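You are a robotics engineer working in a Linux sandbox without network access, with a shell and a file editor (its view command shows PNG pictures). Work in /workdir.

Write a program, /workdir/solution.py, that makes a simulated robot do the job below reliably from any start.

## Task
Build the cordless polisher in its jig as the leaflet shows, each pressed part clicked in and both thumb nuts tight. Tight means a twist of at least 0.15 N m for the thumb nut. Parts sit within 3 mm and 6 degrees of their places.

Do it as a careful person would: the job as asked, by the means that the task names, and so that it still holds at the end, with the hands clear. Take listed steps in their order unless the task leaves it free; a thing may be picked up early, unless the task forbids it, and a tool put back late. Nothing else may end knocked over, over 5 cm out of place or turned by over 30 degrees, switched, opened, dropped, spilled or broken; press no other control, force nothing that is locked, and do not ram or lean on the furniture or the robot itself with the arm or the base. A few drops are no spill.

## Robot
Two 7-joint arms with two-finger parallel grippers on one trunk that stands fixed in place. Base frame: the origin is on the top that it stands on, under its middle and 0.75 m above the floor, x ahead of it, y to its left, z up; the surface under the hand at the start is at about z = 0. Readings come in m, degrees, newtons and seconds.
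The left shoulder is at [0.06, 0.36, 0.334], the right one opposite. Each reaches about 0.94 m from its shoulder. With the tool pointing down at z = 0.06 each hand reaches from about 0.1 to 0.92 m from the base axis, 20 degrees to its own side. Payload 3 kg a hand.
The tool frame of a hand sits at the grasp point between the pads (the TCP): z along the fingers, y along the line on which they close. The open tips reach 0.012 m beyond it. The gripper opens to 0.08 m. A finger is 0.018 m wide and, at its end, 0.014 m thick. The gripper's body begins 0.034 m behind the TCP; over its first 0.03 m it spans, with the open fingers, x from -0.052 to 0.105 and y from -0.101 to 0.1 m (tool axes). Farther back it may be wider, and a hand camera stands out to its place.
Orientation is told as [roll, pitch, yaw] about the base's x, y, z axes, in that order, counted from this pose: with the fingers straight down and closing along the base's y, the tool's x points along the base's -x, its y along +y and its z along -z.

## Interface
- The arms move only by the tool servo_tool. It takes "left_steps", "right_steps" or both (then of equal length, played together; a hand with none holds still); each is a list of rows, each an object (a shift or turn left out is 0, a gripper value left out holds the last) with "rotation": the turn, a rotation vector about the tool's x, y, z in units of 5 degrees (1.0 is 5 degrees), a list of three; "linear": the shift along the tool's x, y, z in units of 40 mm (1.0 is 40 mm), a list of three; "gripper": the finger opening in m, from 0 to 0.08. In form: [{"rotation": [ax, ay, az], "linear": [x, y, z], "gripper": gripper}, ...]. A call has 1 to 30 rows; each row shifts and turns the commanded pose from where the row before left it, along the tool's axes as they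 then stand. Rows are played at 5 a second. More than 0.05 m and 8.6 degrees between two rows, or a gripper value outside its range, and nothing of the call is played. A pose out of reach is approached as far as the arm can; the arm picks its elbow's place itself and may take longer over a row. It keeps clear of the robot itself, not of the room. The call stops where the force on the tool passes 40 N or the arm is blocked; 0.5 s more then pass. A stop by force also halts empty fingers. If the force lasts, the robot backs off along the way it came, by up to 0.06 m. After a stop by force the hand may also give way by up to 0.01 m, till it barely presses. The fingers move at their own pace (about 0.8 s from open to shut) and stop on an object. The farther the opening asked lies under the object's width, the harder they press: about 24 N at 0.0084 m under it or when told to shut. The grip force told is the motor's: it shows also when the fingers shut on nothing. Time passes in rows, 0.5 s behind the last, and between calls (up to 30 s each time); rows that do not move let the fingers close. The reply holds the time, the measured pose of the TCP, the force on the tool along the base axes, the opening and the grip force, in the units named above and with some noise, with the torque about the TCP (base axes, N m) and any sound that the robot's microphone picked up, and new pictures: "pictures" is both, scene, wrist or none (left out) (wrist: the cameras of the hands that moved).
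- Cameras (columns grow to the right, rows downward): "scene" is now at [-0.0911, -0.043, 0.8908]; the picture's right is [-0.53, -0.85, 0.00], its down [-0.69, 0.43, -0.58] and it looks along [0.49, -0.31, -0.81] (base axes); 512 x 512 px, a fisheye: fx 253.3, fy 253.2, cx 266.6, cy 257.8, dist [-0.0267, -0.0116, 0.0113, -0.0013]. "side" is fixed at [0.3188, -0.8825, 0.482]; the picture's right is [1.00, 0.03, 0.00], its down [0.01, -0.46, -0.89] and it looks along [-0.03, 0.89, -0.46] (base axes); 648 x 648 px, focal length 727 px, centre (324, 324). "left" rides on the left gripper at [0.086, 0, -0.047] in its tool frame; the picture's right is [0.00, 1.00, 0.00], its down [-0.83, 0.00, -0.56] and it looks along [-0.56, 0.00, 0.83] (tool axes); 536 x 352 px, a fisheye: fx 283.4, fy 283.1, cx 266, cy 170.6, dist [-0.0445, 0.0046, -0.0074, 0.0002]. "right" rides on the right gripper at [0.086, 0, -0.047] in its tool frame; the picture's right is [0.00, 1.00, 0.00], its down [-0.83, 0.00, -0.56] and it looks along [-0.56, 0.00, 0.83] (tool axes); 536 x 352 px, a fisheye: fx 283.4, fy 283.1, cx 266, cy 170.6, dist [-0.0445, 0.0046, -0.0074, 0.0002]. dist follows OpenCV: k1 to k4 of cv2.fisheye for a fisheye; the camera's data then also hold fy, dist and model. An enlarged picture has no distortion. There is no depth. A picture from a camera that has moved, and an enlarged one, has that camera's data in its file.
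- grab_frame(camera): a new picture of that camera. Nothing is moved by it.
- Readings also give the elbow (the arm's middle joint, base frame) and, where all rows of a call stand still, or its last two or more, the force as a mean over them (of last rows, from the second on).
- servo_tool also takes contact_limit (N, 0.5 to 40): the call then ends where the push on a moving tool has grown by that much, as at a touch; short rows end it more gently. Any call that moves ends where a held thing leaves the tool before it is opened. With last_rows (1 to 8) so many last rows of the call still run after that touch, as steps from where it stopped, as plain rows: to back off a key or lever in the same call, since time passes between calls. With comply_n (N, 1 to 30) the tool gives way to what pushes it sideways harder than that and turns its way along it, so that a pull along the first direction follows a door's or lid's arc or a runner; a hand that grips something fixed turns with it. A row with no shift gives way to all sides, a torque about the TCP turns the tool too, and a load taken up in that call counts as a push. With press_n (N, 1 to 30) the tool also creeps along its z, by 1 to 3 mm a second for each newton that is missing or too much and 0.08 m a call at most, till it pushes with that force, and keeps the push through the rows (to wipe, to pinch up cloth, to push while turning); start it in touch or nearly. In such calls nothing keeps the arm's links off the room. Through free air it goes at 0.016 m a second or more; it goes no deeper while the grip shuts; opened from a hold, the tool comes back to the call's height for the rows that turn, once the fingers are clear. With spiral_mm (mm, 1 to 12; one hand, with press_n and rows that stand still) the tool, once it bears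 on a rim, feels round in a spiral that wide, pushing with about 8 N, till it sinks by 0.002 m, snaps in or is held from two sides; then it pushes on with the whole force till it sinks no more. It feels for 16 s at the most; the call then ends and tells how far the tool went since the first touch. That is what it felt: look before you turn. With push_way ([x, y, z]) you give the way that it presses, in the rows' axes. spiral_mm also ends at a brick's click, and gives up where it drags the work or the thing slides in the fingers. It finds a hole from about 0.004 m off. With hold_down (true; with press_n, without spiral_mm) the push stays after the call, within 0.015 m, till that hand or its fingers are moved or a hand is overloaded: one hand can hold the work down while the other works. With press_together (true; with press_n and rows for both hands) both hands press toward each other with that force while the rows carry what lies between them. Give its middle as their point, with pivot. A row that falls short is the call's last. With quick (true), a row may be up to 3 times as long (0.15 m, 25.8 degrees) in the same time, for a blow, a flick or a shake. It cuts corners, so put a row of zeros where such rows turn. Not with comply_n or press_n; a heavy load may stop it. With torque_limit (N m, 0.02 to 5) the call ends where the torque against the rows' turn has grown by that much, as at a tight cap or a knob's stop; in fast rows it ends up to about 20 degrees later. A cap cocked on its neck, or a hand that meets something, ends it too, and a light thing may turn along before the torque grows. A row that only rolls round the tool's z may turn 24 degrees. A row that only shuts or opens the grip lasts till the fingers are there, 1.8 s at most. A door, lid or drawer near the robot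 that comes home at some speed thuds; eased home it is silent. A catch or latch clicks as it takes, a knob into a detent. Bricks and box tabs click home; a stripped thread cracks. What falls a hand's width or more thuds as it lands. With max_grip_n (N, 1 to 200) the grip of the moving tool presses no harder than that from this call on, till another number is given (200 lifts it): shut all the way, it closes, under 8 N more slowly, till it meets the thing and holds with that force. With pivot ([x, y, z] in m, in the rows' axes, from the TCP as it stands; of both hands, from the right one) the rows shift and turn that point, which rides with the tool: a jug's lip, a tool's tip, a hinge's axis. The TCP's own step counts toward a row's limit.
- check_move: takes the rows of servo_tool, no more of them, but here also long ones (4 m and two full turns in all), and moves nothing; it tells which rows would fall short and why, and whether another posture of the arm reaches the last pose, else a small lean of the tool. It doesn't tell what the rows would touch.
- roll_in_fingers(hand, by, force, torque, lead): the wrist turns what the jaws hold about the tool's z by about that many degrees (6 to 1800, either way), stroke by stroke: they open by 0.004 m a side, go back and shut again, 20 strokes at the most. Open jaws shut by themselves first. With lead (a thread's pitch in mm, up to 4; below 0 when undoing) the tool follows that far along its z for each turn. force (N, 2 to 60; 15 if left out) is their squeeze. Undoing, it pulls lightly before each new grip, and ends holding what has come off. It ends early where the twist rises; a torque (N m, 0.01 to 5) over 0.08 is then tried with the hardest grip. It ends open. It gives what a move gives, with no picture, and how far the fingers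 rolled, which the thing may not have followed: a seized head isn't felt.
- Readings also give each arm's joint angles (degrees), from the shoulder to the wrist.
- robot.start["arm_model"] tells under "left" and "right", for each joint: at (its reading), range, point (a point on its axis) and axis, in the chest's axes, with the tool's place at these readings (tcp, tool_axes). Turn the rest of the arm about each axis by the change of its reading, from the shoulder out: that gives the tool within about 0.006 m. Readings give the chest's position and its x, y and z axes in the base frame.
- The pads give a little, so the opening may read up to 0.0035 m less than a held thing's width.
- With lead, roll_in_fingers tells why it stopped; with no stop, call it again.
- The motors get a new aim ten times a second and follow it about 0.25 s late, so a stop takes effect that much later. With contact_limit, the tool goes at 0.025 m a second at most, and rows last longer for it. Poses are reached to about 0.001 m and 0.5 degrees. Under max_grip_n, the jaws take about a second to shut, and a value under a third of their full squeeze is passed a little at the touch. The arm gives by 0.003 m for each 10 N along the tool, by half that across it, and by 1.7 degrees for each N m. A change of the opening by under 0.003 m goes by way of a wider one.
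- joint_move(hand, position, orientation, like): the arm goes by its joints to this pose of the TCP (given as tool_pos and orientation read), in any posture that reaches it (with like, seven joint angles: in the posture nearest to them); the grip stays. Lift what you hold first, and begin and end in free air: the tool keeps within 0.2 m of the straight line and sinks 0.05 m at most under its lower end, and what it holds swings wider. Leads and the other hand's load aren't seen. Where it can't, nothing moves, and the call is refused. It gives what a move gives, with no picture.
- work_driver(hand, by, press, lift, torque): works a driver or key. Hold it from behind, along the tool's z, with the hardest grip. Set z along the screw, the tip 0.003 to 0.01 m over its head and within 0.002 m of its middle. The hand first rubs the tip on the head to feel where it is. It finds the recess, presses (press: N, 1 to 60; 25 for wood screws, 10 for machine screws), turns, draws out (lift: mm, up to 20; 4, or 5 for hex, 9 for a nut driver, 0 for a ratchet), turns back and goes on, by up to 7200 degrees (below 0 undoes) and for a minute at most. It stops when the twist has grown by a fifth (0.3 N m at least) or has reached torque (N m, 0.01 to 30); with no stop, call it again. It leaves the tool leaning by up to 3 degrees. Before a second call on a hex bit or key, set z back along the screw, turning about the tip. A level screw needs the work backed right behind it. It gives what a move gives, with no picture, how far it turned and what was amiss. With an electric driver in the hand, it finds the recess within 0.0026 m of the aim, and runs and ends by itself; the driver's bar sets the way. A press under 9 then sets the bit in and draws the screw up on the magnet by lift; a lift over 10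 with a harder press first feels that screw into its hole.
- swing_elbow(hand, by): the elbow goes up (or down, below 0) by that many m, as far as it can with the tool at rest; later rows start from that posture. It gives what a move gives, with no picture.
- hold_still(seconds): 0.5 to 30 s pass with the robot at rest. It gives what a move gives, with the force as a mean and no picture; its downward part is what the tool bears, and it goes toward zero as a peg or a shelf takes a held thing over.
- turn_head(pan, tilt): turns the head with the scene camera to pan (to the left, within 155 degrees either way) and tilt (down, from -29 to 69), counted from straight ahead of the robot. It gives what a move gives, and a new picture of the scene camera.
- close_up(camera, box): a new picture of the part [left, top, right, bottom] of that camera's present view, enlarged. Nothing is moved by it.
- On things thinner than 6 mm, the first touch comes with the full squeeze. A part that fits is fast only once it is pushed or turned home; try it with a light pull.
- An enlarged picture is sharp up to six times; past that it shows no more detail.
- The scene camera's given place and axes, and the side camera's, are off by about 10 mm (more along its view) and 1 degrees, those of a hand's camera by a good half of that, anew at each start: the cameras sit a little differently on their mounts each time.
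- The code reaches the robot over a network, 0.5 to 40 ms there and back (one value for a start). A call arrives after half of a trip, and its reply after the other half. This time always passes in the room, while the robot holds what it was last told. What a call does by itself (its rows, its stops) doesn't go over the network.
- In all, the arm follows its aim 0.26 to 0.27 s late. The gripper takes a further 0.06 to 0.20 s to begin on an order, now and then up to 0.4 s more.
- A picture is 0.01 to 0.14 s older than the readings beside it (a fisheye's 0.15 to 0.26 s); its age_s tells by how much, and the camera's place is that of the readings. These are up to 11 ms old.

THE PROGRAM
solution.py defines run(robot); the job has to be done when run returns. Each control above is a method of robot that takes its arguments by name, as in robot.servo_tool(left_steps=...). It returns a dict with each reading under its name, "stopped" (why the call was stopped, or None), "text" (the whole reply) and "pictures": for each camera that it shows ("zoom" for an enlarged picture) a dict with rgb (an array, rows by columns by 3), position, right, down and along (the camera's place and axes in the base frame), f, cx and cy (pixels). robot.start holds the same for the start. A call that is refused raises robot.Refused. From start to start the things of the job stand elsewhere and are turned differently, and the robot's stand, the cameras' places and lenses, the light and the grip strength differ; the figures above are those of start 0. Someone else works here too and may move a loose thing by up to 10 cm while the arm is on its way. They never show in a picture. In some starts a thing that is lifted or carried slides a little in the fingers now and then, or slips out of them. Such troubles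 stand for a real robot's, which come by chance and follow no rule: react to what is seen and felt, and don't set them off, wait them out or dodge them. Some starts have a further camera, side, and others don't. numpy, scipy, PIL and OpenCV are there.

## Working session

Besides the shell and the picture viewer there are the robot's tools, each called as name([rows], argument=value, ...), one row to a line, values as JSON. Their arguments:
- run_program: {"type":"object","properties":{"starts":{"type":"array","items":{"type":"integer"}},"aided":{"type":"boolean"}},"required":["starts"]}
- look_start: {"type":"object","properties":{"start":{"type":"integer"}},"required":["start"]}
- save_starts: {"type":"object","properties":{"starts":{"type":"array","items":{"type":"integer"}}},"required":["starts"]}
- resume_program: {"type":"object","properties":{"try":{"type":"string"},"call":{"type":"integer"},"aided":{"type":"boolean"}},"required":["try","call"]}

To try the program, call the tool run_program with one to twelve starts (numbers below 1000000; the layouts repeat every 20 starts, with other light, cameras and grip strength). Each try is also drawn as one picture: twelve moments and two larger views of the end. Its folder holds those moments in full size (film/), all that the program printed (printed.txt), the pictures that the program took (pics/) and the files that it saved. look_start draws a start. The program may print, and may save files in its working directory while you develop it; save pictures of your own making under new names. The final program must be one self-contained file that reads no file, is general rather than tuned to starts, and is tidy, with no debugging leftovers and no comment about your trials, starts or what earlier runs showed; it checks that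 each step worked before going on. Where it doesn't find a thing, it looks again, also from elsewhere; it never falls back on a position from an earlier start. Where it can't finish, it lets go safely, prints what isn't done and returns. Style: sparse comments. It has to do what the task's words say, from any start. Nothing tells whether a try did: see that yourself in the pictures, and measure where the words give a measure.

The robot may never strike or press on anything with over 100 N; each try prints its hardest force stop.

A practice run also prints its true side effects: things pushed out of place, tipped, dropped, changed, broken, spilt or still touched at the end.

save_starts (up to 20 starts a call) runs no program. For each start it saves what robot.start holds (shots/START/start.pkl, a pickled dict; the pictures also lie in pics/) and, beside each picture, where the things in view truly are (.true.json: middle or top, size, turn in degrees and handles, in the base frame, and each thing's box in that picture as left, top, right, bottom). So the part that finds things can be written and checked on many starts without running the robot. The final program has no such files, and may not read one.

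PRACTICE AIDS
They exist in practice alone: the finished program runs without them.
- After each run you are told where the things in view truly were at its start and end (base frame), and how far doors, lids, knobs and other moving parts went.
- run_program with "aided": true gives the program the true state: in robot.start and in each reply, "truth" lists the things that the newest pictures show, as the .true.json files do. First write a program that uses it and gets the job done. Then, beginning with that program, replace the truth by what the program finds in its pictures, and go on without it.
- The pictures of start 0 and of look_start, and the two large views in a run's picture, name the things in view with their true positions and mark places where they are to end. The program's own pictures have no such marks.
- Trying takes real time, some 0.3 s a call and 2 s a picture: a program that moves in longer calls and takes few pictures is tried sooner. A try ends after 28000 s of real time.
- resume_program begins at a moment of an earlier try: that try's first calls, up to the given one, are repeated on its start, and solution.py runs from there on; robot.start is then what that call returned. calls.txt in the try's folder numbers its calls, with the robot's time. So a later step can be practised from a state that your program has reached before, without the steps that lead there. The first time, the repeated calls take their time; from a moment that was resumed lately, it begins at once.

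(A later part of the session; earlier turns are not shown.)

View /tmp/m.png

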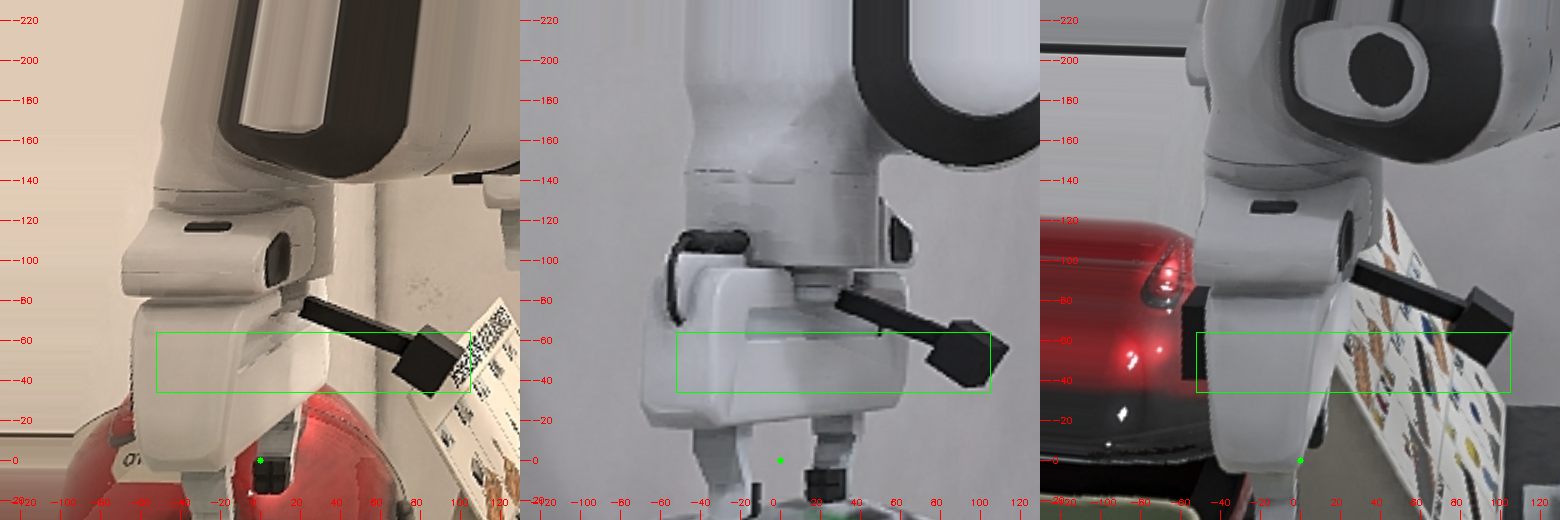

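```bash
cd /workdir; wc -l dev/p*.py; cat dev/p1_vision.py
```

```text
   50 dev/p0_dev.py
  593 dev/p1_vision.py
  228 dev/p2_arm.py
  794 dev/p3_job.py
 1665 total
"""Builds the cordless polisher. Lengths are in mm and angles in degrees, in the base frame."""
import time
from bisect import bisect
from dataclasses import dataclass
from itertools import permutations, product

import cv2
import numpy as np
from scipy.spatial.transform import Rotation as Rot

UP = np.array([0.0, 0.0, 1.0])
DOWN = np.diag([-1.0, 1.0, -1.0])
CAMERA_AT = np.array([86.0, 0.0, -47.0])
CAMERA_AXES = np.array([[0, 1, 0], [-0.8262, 0, -0.5633], [-0.5633, 0, 0.8262]]).T


# ---------------------------------------------------------------- geometry

def rot(axes, angles):
    return Rot.from_euler(axes, angles, degrees=True).as_matrix()


def pose(position, axes=np.eye(3)):
    T = np.eye(4)
    T[:3, :3], T[:3, 3] = axes, position
    return T


def flat(position, yaw=0.0):
    return pose(position, rot('z', yaw))


def apply(T, points):
    return np.asarray(points, float) @ T[:3, :3].T + T[:3, 3]


def moved(T, shift):
    return pose(T[:3, 3] + shift, T[:3, :3])


def at_height(T, z):
    return moved(T, (z - T[2, 3]) * UP)


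def tilt(T):
    return np.degrees(np.arccos(np.clip(T[2, 2], -1, 1)))


def heading(T):
    return np.degrees(np.arctan2(T[1, 0], T[0, 0]))


def nudged(T, x, axes=np.eye(3)):
    turn = Rot.from_rotvec(axes @ np.radians(x[3:6])).as_matrix()
    return pose(T[:3, 3] + axes @ x[:3], turn @ T[:3, :3])


def wrap(angle, period=360):
    return (angle + period / 2) % period - period / 2


def outline(length, width, corner, z, u=0.0):
    """A rounded rectangle, counter-clockwise."""
    a = np.radians(np.linspace(0, 90, 13) + np.arange(0, 360, 90)[:, None])
    mid = np.array([[1, 1], [-1, 1], [-1, -1], [1, -1]]) * [length / 2 - corner, width / 2 - corner]
    x, y = mid[:, :1] + corner * np.cos(a), mid[:, 1:] + corner * np.sin(a)
    return np.c_[x.ravel() + u, y.ravel(), np.full(a.size, float(z))]


def circle(radius, z, u=0.0):
    return outline(2 * radius, 2 * radius, radius, z, u)


def lathe(*profile, u=0.0):
    return np.vstack([circle(r, z, u) for r, z in profile])


def block(length, width, height, corner, fillet):
    levels = [(fillet, 0), (0.3 * fillet, 0.3 * fillet), (0, fillet)]
    levels += [(inset, height - z) for inset, z in levels]
    return np.vstack([outline(length - 2 * i, width - 2 * i, max(corner - i, 0.01), z) for i, z in levels])


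def trace(loop, step=None, count=None, measure=None):
    """Evenly spaced points and directions along a closed line."""
    measure = loop if measure is None else measure
    lengths = np.linalg.norm(np.roll(measure, -1, 0) - measure, axis=1)
    ends = np.cumsum(lengths)
    count = count or max(20, int(ends[-1] / step))
    at = (np.arange(count) + 0.5) * ends[-1] / count
    i = np.searchsorted(ends, at)
    side = (np.roll(loop, -1, 0) - loop)[i]
    points = loop[i] + side * (1 - (ends[i] - at) / lengths[i])[:, None]
    return np.c_[points, side / np.linalg.norm(side, axis=1)[:, None]]


def fill(length, width, z, u=0.0, step=2.0):
    x, y = (np.linspace(-s / 2, s / 2, int(s / step) + 2) for s in (length, width))
    return np.array([[a + u, b, z] for a in x for b in y])


def within(corners, points):
    """Which points lie inside a convex polygon."""
    sides, to = np.roll(corners, -1, 0) - corners, points[:, None] - corners
    return (sides[:, 0] * to[..., 1] > sides[:, 1] * to[..., 0]).all(1)


def band(inner, outer, z):
    return np.vstack([trace(circle(r, z), count=24)[:, :3] for r in np.linspace(inner, outer, 3)])


# ---------------------------------------------------------------- what things look like

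class Shape:
    """Convex solids give silhouettes, lines are sharp edges, rims and face serve the coarse search."""

    def __init__(self, solids=(), lines=(), rims=(), face=None, colour=None, period=0, reversible=False, tint=None,
                 pin=False, gear=None):
        self.solids, self.face, self.colour, self.period, self.tint = solids, face, colour, period, tint
        self.reversible, self.pin, self.gear = reversible, pin, gear
        self.height = max((solid[:, 2].max() for solid in solids), default=0)
        if reversible:
            lines = [*lines, *(line * [1, 1, 0] for line in lines)]
        step = 3.0 if tint is not None else 1.5
        self.lines = np.vstack([trace(line, step) for line in lines] + [np.zeros((0, 6))])
        self.rims = [trace(rim, 1.0) for rim in rims]

    def edges(self, view, T):
        """Points and directions of the edges that a camera sees. Lines at height 0 are on the underside."""
        eye, z = (view.camera - T)[:3, 3] @ T[:3, 2], self.lines[:, 2]
        found, hulls = [self.lines[np.where(z > 0, eye > z, eye < 0)]], []
        for solid in sorted(self.solids, key=lambda solid: abs(np.clip(eye, solid[0, 2], solid[:, 2].max()) - eye)):
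            uv = view.project(apply(T, solid))
            hull = cv2.convexHull(uv.astype(np.float32), returnPoints=False)[:, 0]
            count = int(np.clip(np.ptp(solid, axis=0).sum() * 1.3, 40, 200))
            edges = trace(solid[hull], count=count, measure=uv[hull])
            for corners, level in hulls:
                if abs(level - solid[0, 2]) > 1:
                    edges = edges[~within(corners, view.project(apply(T, edges[:, :3])))]
            hulls.append((uv[hull], solid[0, 2]))
            if solid is not self.gear:
                found.append(edges[edges[:, 2] > solid[0, 2] + 0.1] if self.pin else edges)
        return np.vstack(found)


POCKETS = {'motor': (63, 44, 28), 'speed': (0, 18, 36), 'switch': (-27, 16, 24), 'battery': (-78, 68, 38)}
SPINDLE_U, STUD_US = 110.0, (31.0, -124.0)
HOLES = [(SPINDLE_U, 4.6), (STUD_US[0], 3.45), (0.0, 3.45), (-27.0, 3.45), (STUD_US[1], 3.45)]
RIM_Z, FLOOR_Z, LID_Z, STUD_Z = 13.0, 4.0, 37.0, 47.1


def housing_shape():
    """The wall tops of the lower shell; each line has its brighter side on the left."""
    lines = [outline(274.4, 56.4, 13, RIM_Z), outline(267.6, 49.3, 9, RIM_Z - 0.3)[::-1],
             circle(16.5, 10, SPINDLE_U), circle(13.25, 10, SPINDLE_U)[::-1]]
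    for u, length, width in POCKETS.values():
        lines += [outline(length + 5.7, width + 5.7, 0.1, 11, u),
                  outline(length + 0.85, width + 0.85, 0.1, 11, u)[::-1]]
    return Shape(lines=lines, period=360, tint=np.array([1.0, 0.0, -0.4]))


def can(radius, start, end):
    """A lying cylinder with flats above and below."""
    a = np.radians(np.arange(0, 360, 7.5))
    return np.vstack([np.c_[a * 0 + u, radius * np.cos(a), np.clip(11 + radius * np.sin(a), 0.2, 21.8)]
                      for u in (start, end)])


def rod(radius, bottom, top, end_radius, chamfer):
    return lathe((radius, bottom), (radius, top - chamfer), (end_radius, top))


def pin_shape(radius, bottom, top, end_radius, chamfer):
    return Shape([rod(radius, bottom, top, end_radius, chamfer)], [circle(end_radius, top)], pin=True)


HOUSING = housing_shape()
SPINDLE_PIN = pin_shape(4, 50, 62.3, 2.45, 1.3)
STUD_PIN = pin_shape(3, 38, STUD_Z, 1.95, 2)
STEM_PIN = pin_shape(2.8, 38, 47, 2.1, 0.7)
PLATE_PIN = Shape([lathe((24.9, 65), (24.9, 71.2)), rod(3.9, 71, 77, 2.9, 1)])
GEAR = lathe((13.4, 11), (13.4, 15.9))
HOLE = Shape(rims=[circle(3.7, 24)], face=band(0.5, 2.2, 24), colour='black')
SHAPES = {
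    'bearing': Shape([lathe((13, 0), (13, 11.1))], [circle(r, 11.1) for r in (11, 8.7, 6.85)],
                     [circle(r, 11) for r in (13, 11, 8.8, 6.9)], band(7.5, 12.5, 11), 'grey', reversible=True),
    'spindle': Shape([rod(4, 15.9, 58, 2.45, 1.3), GEAR, lathe((5.5, 0), (6.5, 1), (6.5, 11))], [circle(2.45, 58)],
                     [circle(12.6, 16), circle(3.8, 57.5)], band(6, 11, 16), 'brass', gear=GEAR),
    'bush': Shape([lathe((9, 0), (9, 11.8))], [circle(4.35, 11.8), circle(9, 11.8)], [circle(9, 12), circle(4.4, 12)],
                  band(5.3, 8.2, 12), 'white', reversible=True),
    'motor': Shape([can(13.9, -21.7, 21.6), can(13.75, -21.7, -15.5)], [outline(37.1, 19.6, 0.1, 21.8, 3.05)],
                   [outline(37.1, 19.6, 0.1, 21.8, 3.05), outline(6.2, 19, 0.1, 21.8, -18.6)],
                   fill(2.5, 13, 21.8, -18.8), 'black', 360, reversible=True),
    'switch': Shape([block(15.9, 23.8, 19.9, 1, 0.85), rod(2.8, 20, 43, 2.1, 0.7)], [], [outline(16, 24, 0.8, 19.7)],
                    fill(13, 21, 20), 'black', 180),
    'speed': Shape([block(17.9, 35.8, 22, 1.1, 1), rod(2.8, 22, 43, 2.1, 0.7)], [], [outline(18, 36, 0.8, 21.7)],
                   fill(15, 33, 22), 'green', 180),
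    'battery': Shape([block(67.6, 37.7, 19.8, 2.9, 2.1)], [], [outline(67.2, 37.2, 2.5, 19.2)],
                     fill(64, 34, 20, step=4), 'blue', 180, reversible=True),
    'lid': Shape([block(274, 56, 24, 12.7, 0.5)], [circle(r, 24, u) for u, r in HOLES], [],
                 fill(250, 44, 24, step=10), 'black', 360),
    'nut': Shape([rod(9.75, 0, 12.1, 9.25, 0.5)], [circle(3.3, 12.1)], [circle(9.5, 12), circle(3.2, 12)],
                 band(4.2, 8.5, 12), 'brass', reversible=True),
    'button': Shape([rod(8.4, 0.3, 12.4, 6.8, 1.5)], [circle(6.8, 12.4), circle(3.2, 0), circle(8.4, 0)],
                    [circle(8.2, 11)], band(1.5, 6.2, 12), 'red'),
    'wheel': Shape([rod(8, 0.2, 11, 7.05, 2.1)], [circle(3.2, 0)], [circle(7.5, 10.5)], band(1.5, 6, 11), 'yellow'),
    'ring': Shape([lathe((16, 0), (16, 12))], [circle(4.3, 12), circle(16, 12)], [circle(16, 12), circle(4.3, 12)],
                  band(6, 14.5, 12), 'grey', reversible=True),
    'plate': Shape([lathe((24.9, 15.1), (24.9, 21.2)), rod(3.9, 21, 27, 2.9, 1), lathe((11, 0), (11, 15))],
                   [circle(4.3, 0)], [circle(25, 21)], band(8, 23, 21), 'blue'),
    'pad': Shape([lathe((25.5, 0), (25.5, 8), (27.9, 18.5), (25.1, 22.3))],
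                 [circle(25.1, 22.3), circle(4.3, 0), circle(25.5, 0)], [circle(27.5, 19)], band(5, 24, 22), 'yellow'),
}
HUES = {'red': (0, 14), 'orange': (21, 10), 'brass': (43, 15), 'yellow': (50, 12), 'green': (125, 35),
        'blue': (220, 25)}


def likeness(rgb, colour):
    """How well colours (1 = the mat) match a named colour, from 0 to 1."""
    hue, saturation, value = np.moveaxis(cv2.cvtColor(rgb.astype(np.float32), cv2.COLOR_RGB2HSV), -1, 0)
    if colour in HUES:
        middle, spread = HUES[colour]
        glare = np.clip((value - 1.25) / 0.15, 0, 1) * (saturation < 0.3)
        tinted = np.clip((saturation - 0.12) / 0.25, 0, 1) * np.clip(2 - abs(wrap(hue - middle)) / spread * 1.3, 0, 1)
        return np.maximum(tinted, 0.45 * glare * (colour == 'brass'))
    plain = np.clip((0.42 - saturation * np.minimum(1, value / 0.4)) / 0.2, 0, 1)
    if colour == 'black':
        return plain * np.clip((0.85 - value) / 0.3, 0, 1)
    return plain * np.clip((value - 0.6) / 0.4, 0, 1) if colour == 'white' else plain


# ---------------------------------------------------------------- pictures

def sample(image, uv):
    uv = np.clip(uv, -5, 5000).astype(np.float32)
    return cv2.remap(image, uv[..., 0], uv[..., 1], cv2.INTER_LINEAR, borderMode=cv2.BORDER_REPLICATE)


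def to_pixels(lens, d):
    x, y, z = d[..., 0], d[..., 1], d[..., 2]
    if lens.get('model') == 'fisheye':
        r = np.hypot(x, y) + 1e-9
        t = np.arctan2(r, z)
        scale = t * (1 + sum(k * t ** (2 * i + 2) for i, k in enumerate(lens['dist']))) / r
    else:
        scale = 1 / np.maximum(z, 1.0)
    return np.stack([lens['cx'] + lens['f'] * scale * x, lens['cy'] + lens.get('fy', lens['f']) * scale * y], -1)


class View:
    """A picture with its camera. `mount` corrects the camera's place and axes, `white` is the mat's colour."""

    def __init__(self, picture, tcp=None, mount=np.zeros(6), white=None):
        self.lens = picture
        axes = Rot.from_matrix(np.stack([picture[k] for k in ('right', 'down', 'along')], 1)).as_matrix()
        self.tool = None if tcp is None else pose(tcp, axes @ CAMERA_AXES.T)
        self.given = pose(np.array(picture['position']) * 1000 if tcp is None else apply(self.tool, CAMERA_AT), axes)
        self.remount(mount)
        self.white = white
        self.image = cv2.GaussianBlur(np.sqrt(picture['rgb'].astype(np.float32) / 255), (0, 0), 1.0)
        self.noise = float(np.median(np.linalg.norm(np.diff(self.image, axis=1), axis=2)))

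    def remount(self, mount):
        self.camera = nudged(self.given, mount, self.given[:3, :3])

    def project(self, points):
        return to_pixels(self.lens, (points - self.camera[:3, 3]) @ self.camera[:3, :3])

    def holds(self, uv, margin=2):
        return ((uv > margin) & (uv < np.array(self.image.shape[1::-1]) - 1 - margin)).all(-1)

    def scale(self, point):
        return self.lens['f'] / max((point - self.camera[:3, 3]) @ self.camera[:3, 2], 20)

    def colours(self, points):
        uv = self.project(points)
        uv = uv[self.holds(uv)]
        return sample(self.image, uv[None])[0] ** 2 if len(uv) else np.zeros((0, 3))

    def share(self, points, colour):
        rgb = self.colours(points)
        return float(likeness(rgb[None] / self.white, colour).mean()) if len(rgb) else 0.0

    def plan(self, corner, size, z, density):
        """The picture laid flat on the plane at height z, and where it has data."""
        x, y = np.meshgrid(corner[0] + np.arange(size) / density, corner[1] + np.arange(size) / density)
        uv = self.project(np.stack([x, y, np.full_like(x, z)], -1))
        blur = 0.4 * self.scale(np.r_[corner + size / density / 2, z]) / density
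        image = cv2.GaussianBlur(self.image, (0, 0), min(blur, 4)) if blur > 1 else self.image
        return sample(image, uv), self.holds(uv).astype(np.float32)


# ---------------------------------------------------------------- fitting shapes to edges

class Match:
    """For each edge point of a shape, the nearest picture edge across it."""

    def __init__(self, view, shape, T, reach):
        edges = shape.edges(view, T)
        self.view, self.scale = view, view.scale(T[:3, 3] + 10 * T[:3, 2])
        reach = max(reach * self.scale, 2.0)
        uv = view.project(apply(T, edges[:, :3]))
        inside = view.holds(uv, reach + 2)
        self.seen = inside.mean()
        self.points, uv = edges[inside, :3], uv[inside]
        along = view.project(apply(T, self.points + 0.1 * edges[inside, 3:])) - uv
        along /= np.linalg.norm(along, axis=1, keepdims=True) + 1e-12
        self.normal = along[:, ::-1] * [1, -1]
        self.target, self.weight = uv, np.zeros(len(uv))
        if not len(uv):
            return
        s = np.arange(-np.ceil(reach) - 1, np.ceil(reach) + 1.01, 0.5)
        line = uv[:, None] + s[None, :, None] * self.normal[:, None]
        strip = sum(sample(view.image, line + k * along[:, None]) for k in (-2, 0, 2)) / 3
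        slope, s = strip[:, 2:] - strip[:, :-2], s[1:-1]
        slope = np.linalg.norm(slope, axis=2) if shape.tint is None else slope @ shape.tint
        a, b, c = slope[:, :-2], slope[:, 1:-1], slope[:, 2:]
        merit = ((b >= a) & (b > c)) * np.sqrt(np.maximum(b, 0)) * np.exp(-0.5 * (s[1:-1] / (0.6 * reach)) ** 2)
        best = np.arange(len(uv)), merit.argmax(1)
        a, b, c = a[best], b[best], c[best]
        shift = s[1:-1][best[1]] + 0.25 * (a - c) / np.minimum(a - 2 * b + c, -1e-9)
        self.weight = (merit[best] > 0) * np.clip(b / (2 * view.noise + 0.003) - 0.7, 0, 1)
        self.target = uv + np.where(self.weight > 0, shift, 0)[:, None] * self.normal

    def errors(self, T):
        """Distances from the edges, in units of what a good fit may leave."""
        off = ((self.view.project(apply(T, self.points)) - self.target) * self.normal).sum(1)
        return off / np.hypot(0.5, 0.12 * self.scale)

    def fit(self):
        return self.weight.sum() / max(len(self.weight), 1) * self.seen

    def support(self, T):
        return self.weight * np.clip(2.5 - abs(self.errors(T)), 0, 1)


def solve(errors, weights, x, spread, soft):
    """A few robust Gauss-Newton steps; `spread` is how far each parameter is expected to lie from zero."""
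    free = np.flatnonzero(spread)
    prior = np.diag(1.0 / np.asarray(spread, float)[free] ** 2)
    x = x.copy()
    for _ in range(3):
        e = errors(x)
        J = np.stack([(errors(x + 0.01 * np.eye(len(x))[i]) - e) / 0.01 for i in free], 1)
        w = weights / (1 + (e / soft) ** 2)
        x[free] -= np.linalg.solve(J.T @ (J * w[:, None]) + prior, J.T @ (w * e) + prior @ x[free])
    return x


def fit(views, shape, T, spread, reaches=(2.5, 1.8, 1.2, 0.8, 0.5, 0.5), axes=np.eye(3)):
    """Moves a shape onto the edges in the views. Gives its pose and the share of its edges that were found."""
    x = np.zeros(6)
    for reach in reaches:
        matches = [Match(view, shape, nudged(T, x, axes), reach) for view in views]
        if max(m.seen for m in matches) < 0.15:
            return T, 0.0
        x = solve(lambda x: np.concatenate([m.errors(nudged(T, x, axes)) for m in matches]),
                  np.concatenate([m.weight for m in matches]), x, spread, 1 + 2 * (reach - 0.5))
    T = nudged(T, x, axes)
    return T, float(np.concatenate([m.support(T) for m in matches]).mean())


def calibrate(views, poses, z=None):
    """Finds a hand camera's mount together with the housing, from the housing's pose in each single view."""
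    T = flat(np.mean([p[:3, 3] for p in poses], 0), heading(poses[0]))
    T[2, 3] = T[2, 3] if z is None else z
    x, spread = np.zeros(12), [6, 6, 6, 0.8, 0.8, 0.8, 50, 50, 8 * (z is None), 0, 0, 20]
    for view in views:
        view.remount(x[:6])
    for reach in (0.8, 1.5, 1.0, 0.7, 0.5, 0.5):
        matches = [Match(view, HOUSING, p, reach) for view, p in zip(views, poses)]

        def errors(x):
            for view in views:
                view.remount(x[:6])
            return np.concatenate([m.errors(nudged(T, x[6:])) for m in matches])
        for soft in (1000, 5, 1) if not x.any() else (1,):
            x = solve(errors, np.concatenate([m.weight for m in matches]), x, spread, soft)
        errors(x)
        poses = [nudged(T, x[6:])] * len(views)
    return x[:6], poses[0], [float(m.support(poses[0]).mean()) for m in matches]


# ---------------------------------------------------------------- searching

def stamp(offsets, values, half):
    kernel = np.zeros((2 * half + 1, 2 * half + 1), np.float32)
    i, j = np.round(offsets).astype(int).T + half
    np.add.at(kernel, (j, i), values)
    return kernel


def peaks(score, count, apart):
    tops = score == cv2.dilate(score, np.ones((apart, apart), np.uint8))
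    j, i = np.nonzero(tops & (score > 0))
    order = np.argsort(-score[j, i])[:count]
    return zip(j[order], i[order])


def edge_field(image, valid=1.0):
    """Each pixel's edge direction, doubled so that either contrast counts the same."""
    gx, gy = (cv2.Sobel(image, -1, *d, scale=0.125) for d in ((1, 0), (0, 1)))
    gain = valid / ((gx * gx + gy * gy).sum(2) + 0.02 ** 2)
    return (gy * gy - gx * gx).sum(2) * gain, -2 * (gx * gy).sum(2) * gain


def gather(field, offsets, values):
    """For each pixel, the weighted sum of a field at the given offsets from it."""
    kernel = stamp(offsets, values, int(abs(offsets).max()) + 1)
    return cv2.filter2D(field, -1, kernel, borderType=cv2.BORDER_CONSTANT)


def gather_edges(field, offsets, directions):
    twice = 2 * np.arctan2(directions[:, 1], directions[:, 0])
    return (gather(field[0], offsets, np.cos(twice)) + gather(field[1], offsets, np.sin(twice))) / len(offsets)


def scan(view, shape, middle, reach, count=4):
    """Likely poses of a part standing within reach of `middle`, at that height, best first."""
    radius = max(np.hypot(*rim[:, :2].T).max() for rim in shape.rims)
    density = 1.5 if reach < 50 or radius < 20 and not shape.period else 0.8
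    size = int(2 * (reach + radius) * density)
    corner = middle[:2] - size / density / 2
    fields = {z: edge_field(*view.plan(corner, size, middle[2] + z, density)) for z in {rim[0, 2] for rim in shape.rims}}
    image, valid = view.plan(corner, size, middle[2] + shape.face[0, 2], density)
    colour = likeness(image ** 2 / view.white, shape.colour) * valid
    best, best_yaw = np.zeros((size, size), np.float32), np.zeros((size, size))
    for yaw in np.arange(0, shape.period, min(10, 120 / radius / density)) if shape.period else [0.0]:
        turn = rot('z', -yaw)[:2, :2] * density
        score = np.mean([gather_edges(fields[rim[0, 2]], rim[:, :2] @ turn, rim[:, 3:5] @ turn) for rim in shape.rims], 0)
        score *= 0.15 + gather(colour, shape.face[:, :2] @ turn, 1 / len(shape.face))
        best_yaw[score > best] = yaw
        best = np.maximum(best, score)
    return [flat(np.r_[corner + np.array([i, j]) / density, middle[2]], best_yaw[j, i])
            for j, i in peaks(best, count, 9)]


def turnings(shape):
    """All the ways in which a part can lie, some 15 to 20 degrees apart."""
    count = 110 if shape.period else 180
    spins = np.arange(0, shape.period, 20) if shape.period else [0]
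    return rot('ZYZ', [(137.5 * i, np.degrees(np.arccos(1 - 2 * i / count)), spin)
                       for i in np.arange(count // (1 + shape.reversible)) + 0.5 for spin in spins])


def outline_scores(view, shape, middle, places):
    """How well each of a part's turnings, as it would look at `middle`, suits the picture round each of the places."""
    centre, origin = shape.height / 2 * UP, view.project(middle)
    size = np.linalg.norm(np.vstack(shape.solids) - centre, axis=1).max()
    density = np.clip(15 / size, 0.6, 1.2)

    def offsets(points):
        return (view.project(points) - origin) * density / view.scale(middle)
    half = int(abs(offsets(places)).max() + 1.5 * size * density)
    uv = origin + np.stack(np.meshgrid(*[np.arange(-half, half + 1)] * 2), -1) * view.scale(middle) / density
    image = sample(cv2.GaussianBlur(view.image, (0, 0), 0.4 * view.scale(middle) / density), uv)
    cos, sin = (cv2.GaussianBlur(f, (0, 0), 0.6).ravel() for f in edge_field(image, view.holds(uv)))
    suit = np.concatenate([cos * np.cos(a) + sin * np.sin(a) for a in np.arange(16) * np.pi / 8]).astype(np.float32)
    colour, stride = likeness(image ** 2 / view.white, shape.colour).ravel(), [1, 2 * half + 1]
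    pixels, order = np.unique((np.rint(offsets(places)).astype(int) + half) @ stride, return_inverse=True)
    scores = []
    for axes in turnings(shape):
        T = pose(middle - axes @ centre, axes)
        edges, face = (points[::len(points) // count + 1] for points, count in ((shape.edges(view, T), 90), (shape.face, 20)))
        at, ahead, face = (offsets(apply(T, p)) for p in (edges[:, :3], edges[:, :3] + 0.1 * edges[:, 3:], face))
        bins = np.rint(np.arctan2(*(ahead - at).T[::-1]) * 16 / np.pi).astype(int) % 16
        score = suit[(bins * len(cos) + np.rint(at).astype(int) @ stride)[:, None] + pixels].mean(0)
        score *= 0.15 + colour[(np.rint(face).astype(int) @ stride)[:, None] + pixels].mean(0)
        scores.append(np.sqrt(np.maximum(score, 0)).astype(np.float16))
    return np.array(scores), order


def lattice(middle, reach, step):
    sides = [np.arange(-r, r + 0.1, step) for r in reach]
    return middle + np.stack(np.meshgrid(*sides), -1).reshape(-1, 3)


def tumbled_guesses(views, shape, middle, reach):
    """Place by place, the likeliest first: poses in any orientation whose outline and colour show in all the views."""
    places = lattice(middle, (reach, reach, 34), 2)
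    total = sum(scores.max(0)[order].astype(float) for scores, order in
                (outline_scores(view, shape, middle, places) for view in views))
    for _ in range(6):
        spot = places[total.argmax()]
        total[np.linalg.norm(places - spot, axis=1) < 10] = 0
        about = lattice(spot, (6, 6, 6), 1.5)
        joint = sum(scores[:, order].astype(np.float32) for scores, order in
                    (outline_scores(view, shape, spot, about) for view in views))
        best = np.argsort(-joint.max(1))[:10]
        yield [pose(about[joint[n].argmax()] - axes[:, 2] * shape.height / 2, axes)
               for n, axes in zip(best, turnings(shape)[best])]


def lid_guesses(view, middle, reach):
    """Poses of the top shell that put its holes on dark spots."""
    spots = np.array([T[:3, 3] for T in scan(view, HOLE, middle, reach + 130, 14)]).reshape(-1, 3)
    holes = np.array([[u, 0, 0] for u, _ in HOLES])
    guesses = []
    for a, b in permutations(spots, 2):
        for i, j in ((0, 1), (1, 2), (2, 3), (1, 3), (3, 4)):
            span = holes[i, 0] - holes[j, 0]
            if abs(np.linalg.norm(a - b) - span) < 1 + 0.04 * span:
                way = (a - b) / np.linalg.norm(a - b)
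                T = flat((a + b - way * (holes[i, 0] + holes[j, 0])) / 2, np.degrees(np.arctan2(way[1], way[0])))
                off = np.linalg.norm(apply(T, holes)[:, None] - spots, axis=2).min(1)
                guesses.append((np.clip(1.3 - off / 4, 0, 1).sum() + view.share(apply(T, SHAPES['lid'].face), 'black'), T))
    return [T for _, T in sorted(guesses, key=lambda g: -g[0])[:4]]


def appearance(view, kind, T):
    """How well the colours at a pose suit a part."""
    shape = SHAPES[kind]
    suit = min(1.0, view.share(apply(T, shape.face), shape.colour) / 0.5)
    if kind == 'motor':
        top = apply(T, fill(30, 12, 22, 4))
        suit *= view.share(top, 'grey') - 0.5 * view.share(top, 'black')
    return suit


def find(view, kind, middle, reach, expected=None):
    """Candidates for a part near `middle` as (merit, pose), best first."""
    shape = SHAPES[kind]
    guesses = lid_guesses(view, middle, reach) if kind == 'lid' else scan(view, shape, middle, reach)
    found = []
    for T in guesses + ([] if expected is None else [expected]):
        if appearance(view, kind, T) > 0.3:
            T, support = fit([view], shape, T, [5, 5, 0, 0, 0, 8 if shape.period else 0])
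            seen = Match(view, shape, T, 0.5).seen
            found.append((support * appearance(view, kind, T) * min(1, seen / (0.5 if kind == 'lid' else 0.95)), T))
    return sorted(found, key=lambda f: -f[0])


def find_in_space(views, kind, middles, reach, expected=()):
    """Candidates for a part that may stand at any height and lean, from two views, as (merit, pose)."""
    shape, found = SHAPES[kind], []
    top, turn = shape.face[0, 2] * UP, 8 * bool(shape.period)

    def promising(poses, count):
        rated = [(min(appearance(view, kind, T) * Match(view, shape, T, 1.5).fit() for view in views), T) for T in poses]
        return sorted(rated, key=lambda start: -start[0])[:count]

    def judged(T, lean):
        T, support = fit(views, shape, T, [5, 5, 5, lean, lean, turn])
        return support * min(appearance(view, kind, T) for view in views), T
    starts = promising(expected, 2)
    for view, middle in product(views, middles):
        for T in lid_guesses(view, middle, reach) if kind == 'lid' else scan(view, shape, middle, reach):
            ray = T[:3, 3] + top - view.camera[:3, 3]
            starts += promising([moved(T, ray * rise / ray[2]) for rise in range(-9, 19, 3)], 1)
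    for _, T in sorted(starts, key=lambda start: -start[0])[:10]:
        tries = [judged(T, 0), judged(T, 10)]
        if max(merit for merit, _ in tries + found) < 0.8:
            leans = [rot('ZY', [a, 22]) @ rot('z', -a) for a in range(0, 360, 60)]
            tries += [judged(pose(T[:3, 3] + top - lean @ top, lean @ T[:3, :3]), 10) for lean in leans]
        found.append(max(tries, key=lambda t: t[0] + 0.04 * (tilt(t[1]) < 0.1)))
    return sorted(found, key=lambda f: -f[0])


def find_housing(view, guess, reach=35, density=1.2):
    """The housing's pose in one view of a hand camera, trying both ends, and how well it fits."""
    size, half = int(2 * (145 + reach) * density), int(145 * density)
    corner = guess[:2, 3] - size / density / 2
    lines, tries = HOUSING.lines, []
    for dz in (-12, -6, 0, 6, 12):
        image, valid = view.plan(corner, size, guess[2, 3] + 12 + dz, density)
        gx, gy = (np.tanh(cv2.Sobel((image @ HOUSING.tint).astype(np.float32), -1, *d) * 4) * valid
                  for d in ((1, 0), (0, 1)))
        for yaw in heading(guess) + np.r_[-4.5:4.6:1.5, 175.5:184.6:1.5]:
            turn = rot('z', -yaw)[:2, :2]
            tx, ty = (lines[:, 3:5] @ turn).T
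            score = sum(cv2.matchTemplate(g, stamp(lines[:, :2] @ turn * density, v, half), cv2.TM_CCORR)
                        for g, v in ((gx, -ty), (gy, tx)))
            _, top, _, at = cv2.minMaxLoc(score)
            tries.append((top, flat(np.r_[corner + (np.array(at) + half) / density, guess[2, 3] + dz], yaw)))
    fits = [fit([view], HOUSING, T, [5, 5, 8, 1, 1, 3], (1.8, 1.5, 1.2, 0.8, 0.5))
            for _, T in sorted(tries, key=lambda t: -t[0])[:3]]
    return max(fits, key=lambda f: f[1])


def spot_housing(view):
    """The rough pose of the long orange shell in a head picture, or None."""
    corner, density = np.array([0.0, -500.0]), 0.5
    image, valid = view.plan(corner, 500, 17, density)
    rgb = image ** 2
    mask = (likeness(rgb / np.median(rgb, axis=(0, 1)) * np.median(rgb), 'orange') * valid > 0.75).astype(np.uint8)
    mask = cv2.morphologyEx(mask, cv2.MORPH_CLOSE, np.ones((3, 3), np.uint8))
    found = []
    for contour in cv2.findContours(mask, cv2.RETR_EXTERNAL, cv2.CHAIN_APPROX_SIMPLE)[0]:
        middle, sides, angle = cv2.minAreaRect(contour)
        misfit = abs(max(sides) / density - 278) / 40 + abs(min(sides) / density - 62) / 25
        if misfit < 1.3 and cv2.contourArea(contour) > 0.65 * sides[0] * sides[1]:
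            found.append((misfit, flat(np.r_[corner + np.array(middle) / density, 5], angle + 90 * (sides[0] < sides[1]))))
    return min(found, key=lambda f: f[0])[1] if found else None
```

```bash
cd /workdir; cat dev/p2_arm.py; cat dev/p0_dev.py; cat dev/build.py
```

```text
# ---------------------------------------------------------------- the arms

TIP = 12.2
HAND_BOXES = [(32, 32, 101), (52, 0, 35), (0, 105, 18)]  # behind, ahead, aside; all from 34 above the TCP


class Trouble(Exception):
    pass


def hand_pose(position, yaw, lean=0.0):
    return pose(position, rot('ZY', [yaw, lean]) @ DOWN)


def clearance(tool, opening, points, load=None):
    """The least distance from the hand with its load, or from their way down, to any of the points."""
    x, y, z = apply(np.linalg.inv(tool), points).T
    y = abs(y)
    boxes = [(b, a, -w, w, -34) for b, a, w in HAND_BOXES]
    boxes += [(w, w, opening / 2, opening / 2 + t, end) for w, t, end in ((9, 15, TIP), (10, 20, -4), (11, 27, -16))]
    if load is not None:
        boxes.append((-load[:, 0].min(), load[:, 0].max(), 0, abs(load[:, 1]).max(), load[:, 2].max()))
    gaps = [np.linalg.norm(np.maximum([np.maximum(-behind - x, x - ahead), np.maximum(near - y, y - far), z - end], 0), axis=0)
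            for behind, ahead, near, far, end in boxes]
    return float(np.min(gaps, initial=100))


class Link:
    """The robot, its latest readings and what it has heard."""

    def __init__(self, robot):
        self.robot, self.reply = robot, dict(robot.start)
        self.events = set()

    def __call__(self, control, **arguments):
        DEV.count += 1  #DEV
        try:
            reply = getattr(self.robot, control)(**arguments)
        except self.robot.Refused as refusal:
            raise Trouble(f'{control} was refused: {refusal}')
        self.reply.update(reply)
        for line in reply['text'].splitlines():
            if line.startswith('heard'):
                self.events.update(sound for sound in ('snap', 'pop') if sound in line)
        if 'left the tool' in (reply['stopped'] or ''):
            self.events.add('left the tool')
        DEV.note(self, control, arguments, reply)  #DEV
        return reply

    def noticed(self, event):
        """Whether this has happened since it was last asked. A part snaps home and pops loose."""
        came = event in self.events
        self.events.discard(event)
        return came


class Arm:
    """Each arm works across the robot's middle, as neither can reach down beside its own foot."""

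    def __init__(self, link, hand):
        self.link, self.hand = link, hand
        self.side = 1 if hand == 'right' else -1
        self.foot = np.array([60.0, -360.0 * self.side])
        self.lens = link.robot.start['pictures'][hand]
        self.mount, self.white = np.zeros(6), None

    def reading(self, name):
        return np.array(self.link.reply[f'{self.hand}_{name}'], float)

    @property
    def tool(self):
        return pose(self.reading('tool_pos') * 1000, rot('xyz', self.reading('orientation')) @ DOWN)

    @property
    def gap(self):
        return float(self.reading('finger_gap')) * 1000

    def unwound(self, yaw):
        return self.side * (wrap(self.side * yaw - 95) + 95)

    def angles(self, T):
        yaw, lean, roll = Rot.from_matrix(T[:3, :3] @ DOWN).as_euler('ZYX', degrees=True)
        return np.array([self.unwound(yaw), lean, roll])

    def bearing(self, point):
        """The direction from the arm's foot to a point, counted toward the far side."""
        return np.degrees(np.arctan2(self.side * (point[1] - self.foot[1]), point[0] - self.foot[0]))

    def outward(self, housing):
        """The housing's middle, with x along it toward the side on which this arm works."""
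        return housing @ flat([0, 0, 0], 0 if housing[1, 0] * self.side > 0 else 180)

    def path(self, goals, step=40.0, turn=8.0):
        """The poses from here through the goals, at most a step and a turn apart."""
        path = [self.tool]
        for goal in goals:
            start, a, b = path[-1][:3, 3], self.angles(path[-1]), self.angles(goal)
            count = int(np.ceil(max(np.linalg.norm(goal[:3, 3] - start) / step, np.linalg.norm(b - a) / turn, 1) - 0.01))
            path += [pose(start + k * (goal[:3, 3] - start), rot('ZYX', a + k * (b - a)) @ DOWN)
                     for k in np.arange(1, count + 1) / count]
        return path

    def rows(self, goals, step=40.0, turn=8.0):
        path = self.path(goals, step, turn)
        changes = [np.linalg.inv(before) @ after for before, after in zip(path, path[1:])]
        return [{'linear': (change[:3, 3] / 40).tolist(),
                 'rotation': (Rot.from_matrix(change[:3, :3]).as_rotvec(degrees=True) / 5).tolist()} for change in changes]

    def plumb(self, drop, step):
        """Rows straight down (up below 0) that leave the rest of the commanded pose alone."""
        count = int(np.ceil(abs(drop) / step))
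        return [{'linear': (-self.tool[2, :3] * drop / count / 40).tolist()} for _ in range(count)]

    def play(self, rows, **options):
        """Plays rows. True if a touch or a twist that was asked for ended them; other stops are trouble."""
        for i in range(0, len(rows), 30):
            stopped = self.link('servo_tool', **{f'{self.hand}_steps': rows[i:i + 30]}, **options)['stopped']
            if stopped and (not options or any(word in stopped for word in ('left the', 'slipped', 'blocked'))):
                raise Trouble(stopped)
            if stopped:
                return True
        return False

    def reaches(self, goals):
        return 'every row is in reach' in self.link('check_move', **{f'{self.hand}_steps': self.rows(goals, 120, 40)})['text']

    def move(self, *goals, step=40.0, opening=None, rest=0):
        rows = self.rows(goals, step)
        if opening is not None:
            rows[0]['gripper'] = min(opening, 80) / 1000
        for _ in range(2):
            self.play(rows + [{}] * rest)
            short = np.linalg.norm(self.tool[:3, 3] - goals[-1][:3, 3])
            if short > 4: log('   SHORT', self.tool[:3, 3] - goals[-1][:3, 3], self.reading('joint angles'), [l for l in self.link.reply['text'].splitlines() if not l.startswith(('left', 'right', 'chest', 'head'))])  #DEV
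            if short < 7:
                return
            if short > 40:
                break
            rows = self.rows(goals[-1:], 10)
        raise Trouble('the arm fell short')

    def settle(self, goal, points=((0, 0, TIP),), within=0.3):
        """Corrects the pose until the given points of the tool are over their places."""
        for tries_left in range(5, -1, -1):
            off = apply(goal, points) - apply(self.tool, points)
            if abs(off).max() > 8:
                raise Trouble('the arm fell short')
            if not tries_left or np.hypot(*off[:, :2].T).max() < within + 0.06 * (5 - tries_left):
                log('   settle', 5 - tries_left, off.ravel())  #DEV
                return
            self.play([{name: [0.7 * v for v in values] for name, values in row.items()} for row in self.rows([goal])])

    def descend(self, z, limit, step=1.5):
        """Goes straight down to a height. True if it met something on the way."""
        drop = self.tool[2, 3] - z
        return drop > 0.1 and self.play(self.plumb(drop, step), contact_limit=limit)

    def feel_for_hole(self):
        before = self.tool
        self.play([{}] * 5, press_n=6, spiral_mm=3, push_way=(-before[2, :3]).tolist())
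        *aside, rise = (self.tool - before)[:3, 3]
        log('   SPIRAL', (self.tool - before)[:3, 3])  #DEV
        if np.hypot(*aside) > 4.5 and not (rise < -4 and 'snap' in self.link.events):
            raise Trouble('the hand slid off while feeling for the hole')

    def rise(self, z, gently=0.0):
        height = z - self.tool[2, 3]
        if height > 1:
            gently = min(gently, height)
            self.play(self.plumb(-gently, 5) + self.plumb(gently - height, 30))

    def grip(self, opening):
        self.play([{'gripper': min(opening, 80) / 1000}])

    def holds(self, width):
        return abs(self.gap - width + 1) < 4 and self.reading('gripper_force') > 3

    def swing(self, T, like):
        orientation = Rot.from_matrix(T[:3, :3] @ DOWN).as_euler('xyz', degrees=True).tolist()
        for tries_left in (2, 1, 0):
            try:
                return self.link('joint_move', hand=self.hand, position=(T[:3, 3] / 1000).tolist(),
                                 orientation=orientation, like=like)
            except Trouble as trouble:
                log('TROUBLE swing', trouble)  #DEV
                if not tries_left:
                    raise

    def over_work(self, z):
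        return hand_pose([300, 130 * self.side, z], 90 * self.side)

    def come(self, z):
        """Goes over the work with the elbow up."""
        T = self.over_work(z)
        turn = self.bearing(T[:3, 3])
        self.swing(T, [turn, 5, 0, 122, 0, 53, turn - 90])

    def park(self):
        if self.side * self.tool[1, 3] > 150:
            self.move(self.over_work(self.tool[2, 3]))
        self.swing(hand_pose([200, -800 * self.side, 500], 0), [0, -36, -53, 111, -28, 92, -48])

    def picture(self, u, v, half):
        height, width = self.lens['rgb'].shape[:2]
        u, v = int(np.clip(u, half, width - half)), int(np.clip(v, half, height - half))
        for _ in range(3):
            before = self.tool
            time.sleep(0.3)  # a picture is up to 0.26 s older than its readings
            reply = self.link('close_up', camera=self.hand, box=[u - half, v - half, u + half, v + half])
            if np.linalg.norm((self.tool - before)[:3, 3]) < 0.45:
                break
            log('   moving', (self.tool - before)[:3, 3])  #DEV
        view = View(reply['pictures']['zoom'], self.tool[:3, 3], self.mount, self.white)
        DEV.keep(self, view)  #DEV
        return view

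    def look(self, point, radius):
        """An enlarged picture of what lies within `radius` of a point."""
        d = apply(np.linalg.inv(self.tool @ nudged(pose(CAMERA_AT, CAMERA_AXES), self.mount, CAMERA_AXES)), point)
        return self.picture(*to_pixels(self.lens, d), int(np.clip(self.lens['f'] * radius / np.linalg.norm(d), 45, 140)))

    def look_between_fingers(self):
        return self.picture(self.lens['cx'], np.inf, 115)

    def look_around(self):
        return self.picture(self.lens['cx'], 0, 140)

import pickle, base64, time as _time
np.set_printoptions(suppress=True, precision=2, linewidth=220)
class DEV:
    count = 0; t = 0; label = None; things = None; state = None; n = 0
    @classmethod
    def note(c, link, control, args, reply):
        c.t = reply.get('t', c.t)
        if reply.get('truth'): c.things = reply['truth']
        s = reply.get('stopped')
        for line in reply['text'].splitlines():
            if line.startswith('heard'): log('   ***', line, 'call', c.count)
        if s and 'as much as was asked' not in s and 'torque' not in s and 'bears again' not in s: log('   STOP', control, s[:260])
    @classmethod
    def keep(c, arm, view):
        lens = {k: v for k, v in view.lens.items() if k != 'rgb'}
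        with open('views.pkl', 'ab') as f:
            pickle.dump(dict(call=c.count, tag=c.label, hand=arm.hand, lens=lens, tcp=arm.tool[:3, 3], mount=arm.mount, white=arm.white, gap=arm.gap, truth=c.things, jpg=cv2.imencode('.png', view.lens['rgb'])[1]), f)
    @classmethod
    def truth(c, step, T):
        th = c.things
        while isinstance(th, dict): th = th.get('things') or next(iter(th.values()), None)
        if not th: return ''
        th = [t for t in th if t['name'] in step.name]
        if not th: return ''
        mid = apply(T, [5 * (step.kind == 'motor'), 0, step.height / 2])
        t = min(th, key=lambda t: np.linalg.norm(np.array(t['centre']) * 1000 - mid))
        return f"TRUE-off {np.array(t['centre']) * 1000 - mid} yaw {t.get('yaw')} tilt {t.get('tilt')}"
    @classmethod
    def save(c, job, step):
        log('==', step.name, 'call', c.count)
        if step is STEPS[0] or step.kind == 'lid':
            log('   seen', {k: [(round(float(m), 2), T[:2, 3].round().astype(int).tolist()) for m, T in v] for k, v in job.sightings.items()})
        with open('states.pkl', 'ab') as f:
            pickle.dump((c.count, dict(arms=[(a.mount, a.white) for a in job.arms], arm=job.arms.index(job.arm), done=len(job.done), count=c.count,
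                  rest={k: v for k, v in vars(job).items() if k not in ("link", "arms", "arm", "done", "stuck")})), f)
    @classmethod
    def after(c, job, step): pass
    @classmethod
    def restore(c, job):
        if not c.state: return False
        s = pickle.loads(base64.b64decode(c.state))
        for a, (m, w), lens in zip(job.arms, s['arms'], s['lenses']): a.mount, a.white, a.lens = m, w, dict(lens, rgb=np.zeros((352, 536, 1)))
        job.arm = job.arms[s['arm']]; job.done = STEPS[:s['done']]; c.count = s['count']
        vars(job).update(s['rest'])
        return True
def log(*a):
    with open('log.txt', 'a') as f: print(f'{DEV.t:4.0f}', *a, file=f)
def tag(*a): DEV.label = a
def desc(T): return f"{T[:3,3]} {heading(T):.2f}"
"""build.py dev|final [run_dir step_index]"""
import sys,re,pickle,base64,json
D='/workdir/dev/'
src=''.join(open(D+f).read() for f in ('p1_vision.py','p2_arm.py','p3_job.py'))
if sys.argv[1]=='final':
    src=''.join(l for l in src.splitlines(True) if '#DEV' not in l).replace('          self.begin()','        self.begin()')
else:
    src+=open(D+'p0_dev.py').read()
    if len(sys.argv)>2:
        run=sys.argv[2]; S=[]
        with open(run+'/states.pkl','rb') as f:
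            while True:
                try: S.append(pickle.load(f))
                except EOFError: break
        call,s=[x for x in S if x[1]['done']==int(sys.argv[3])][0]
        import glob
        st=run.split('_start')[1].strip('/'); first=sorted(glob.glob(f'/workdir/runs/*_start{st}/pics/000_left.json'))[-1]
        s['lenses']=[json.load(open(first.replace('left',h))) for h in ('left','right')]
        src+=f'DEV.state = {base64.b64encode(pickle.dumps(s))!r}\n'
        src=src.replace("link.robot.start['pictures'][hand]","None")
        print('resume at call',call)
open('/workdir/solution.py','w').write(src)
open('/workdir/dev/sol.py','w').write(src)
compile(src,'solution.py','exec')
```

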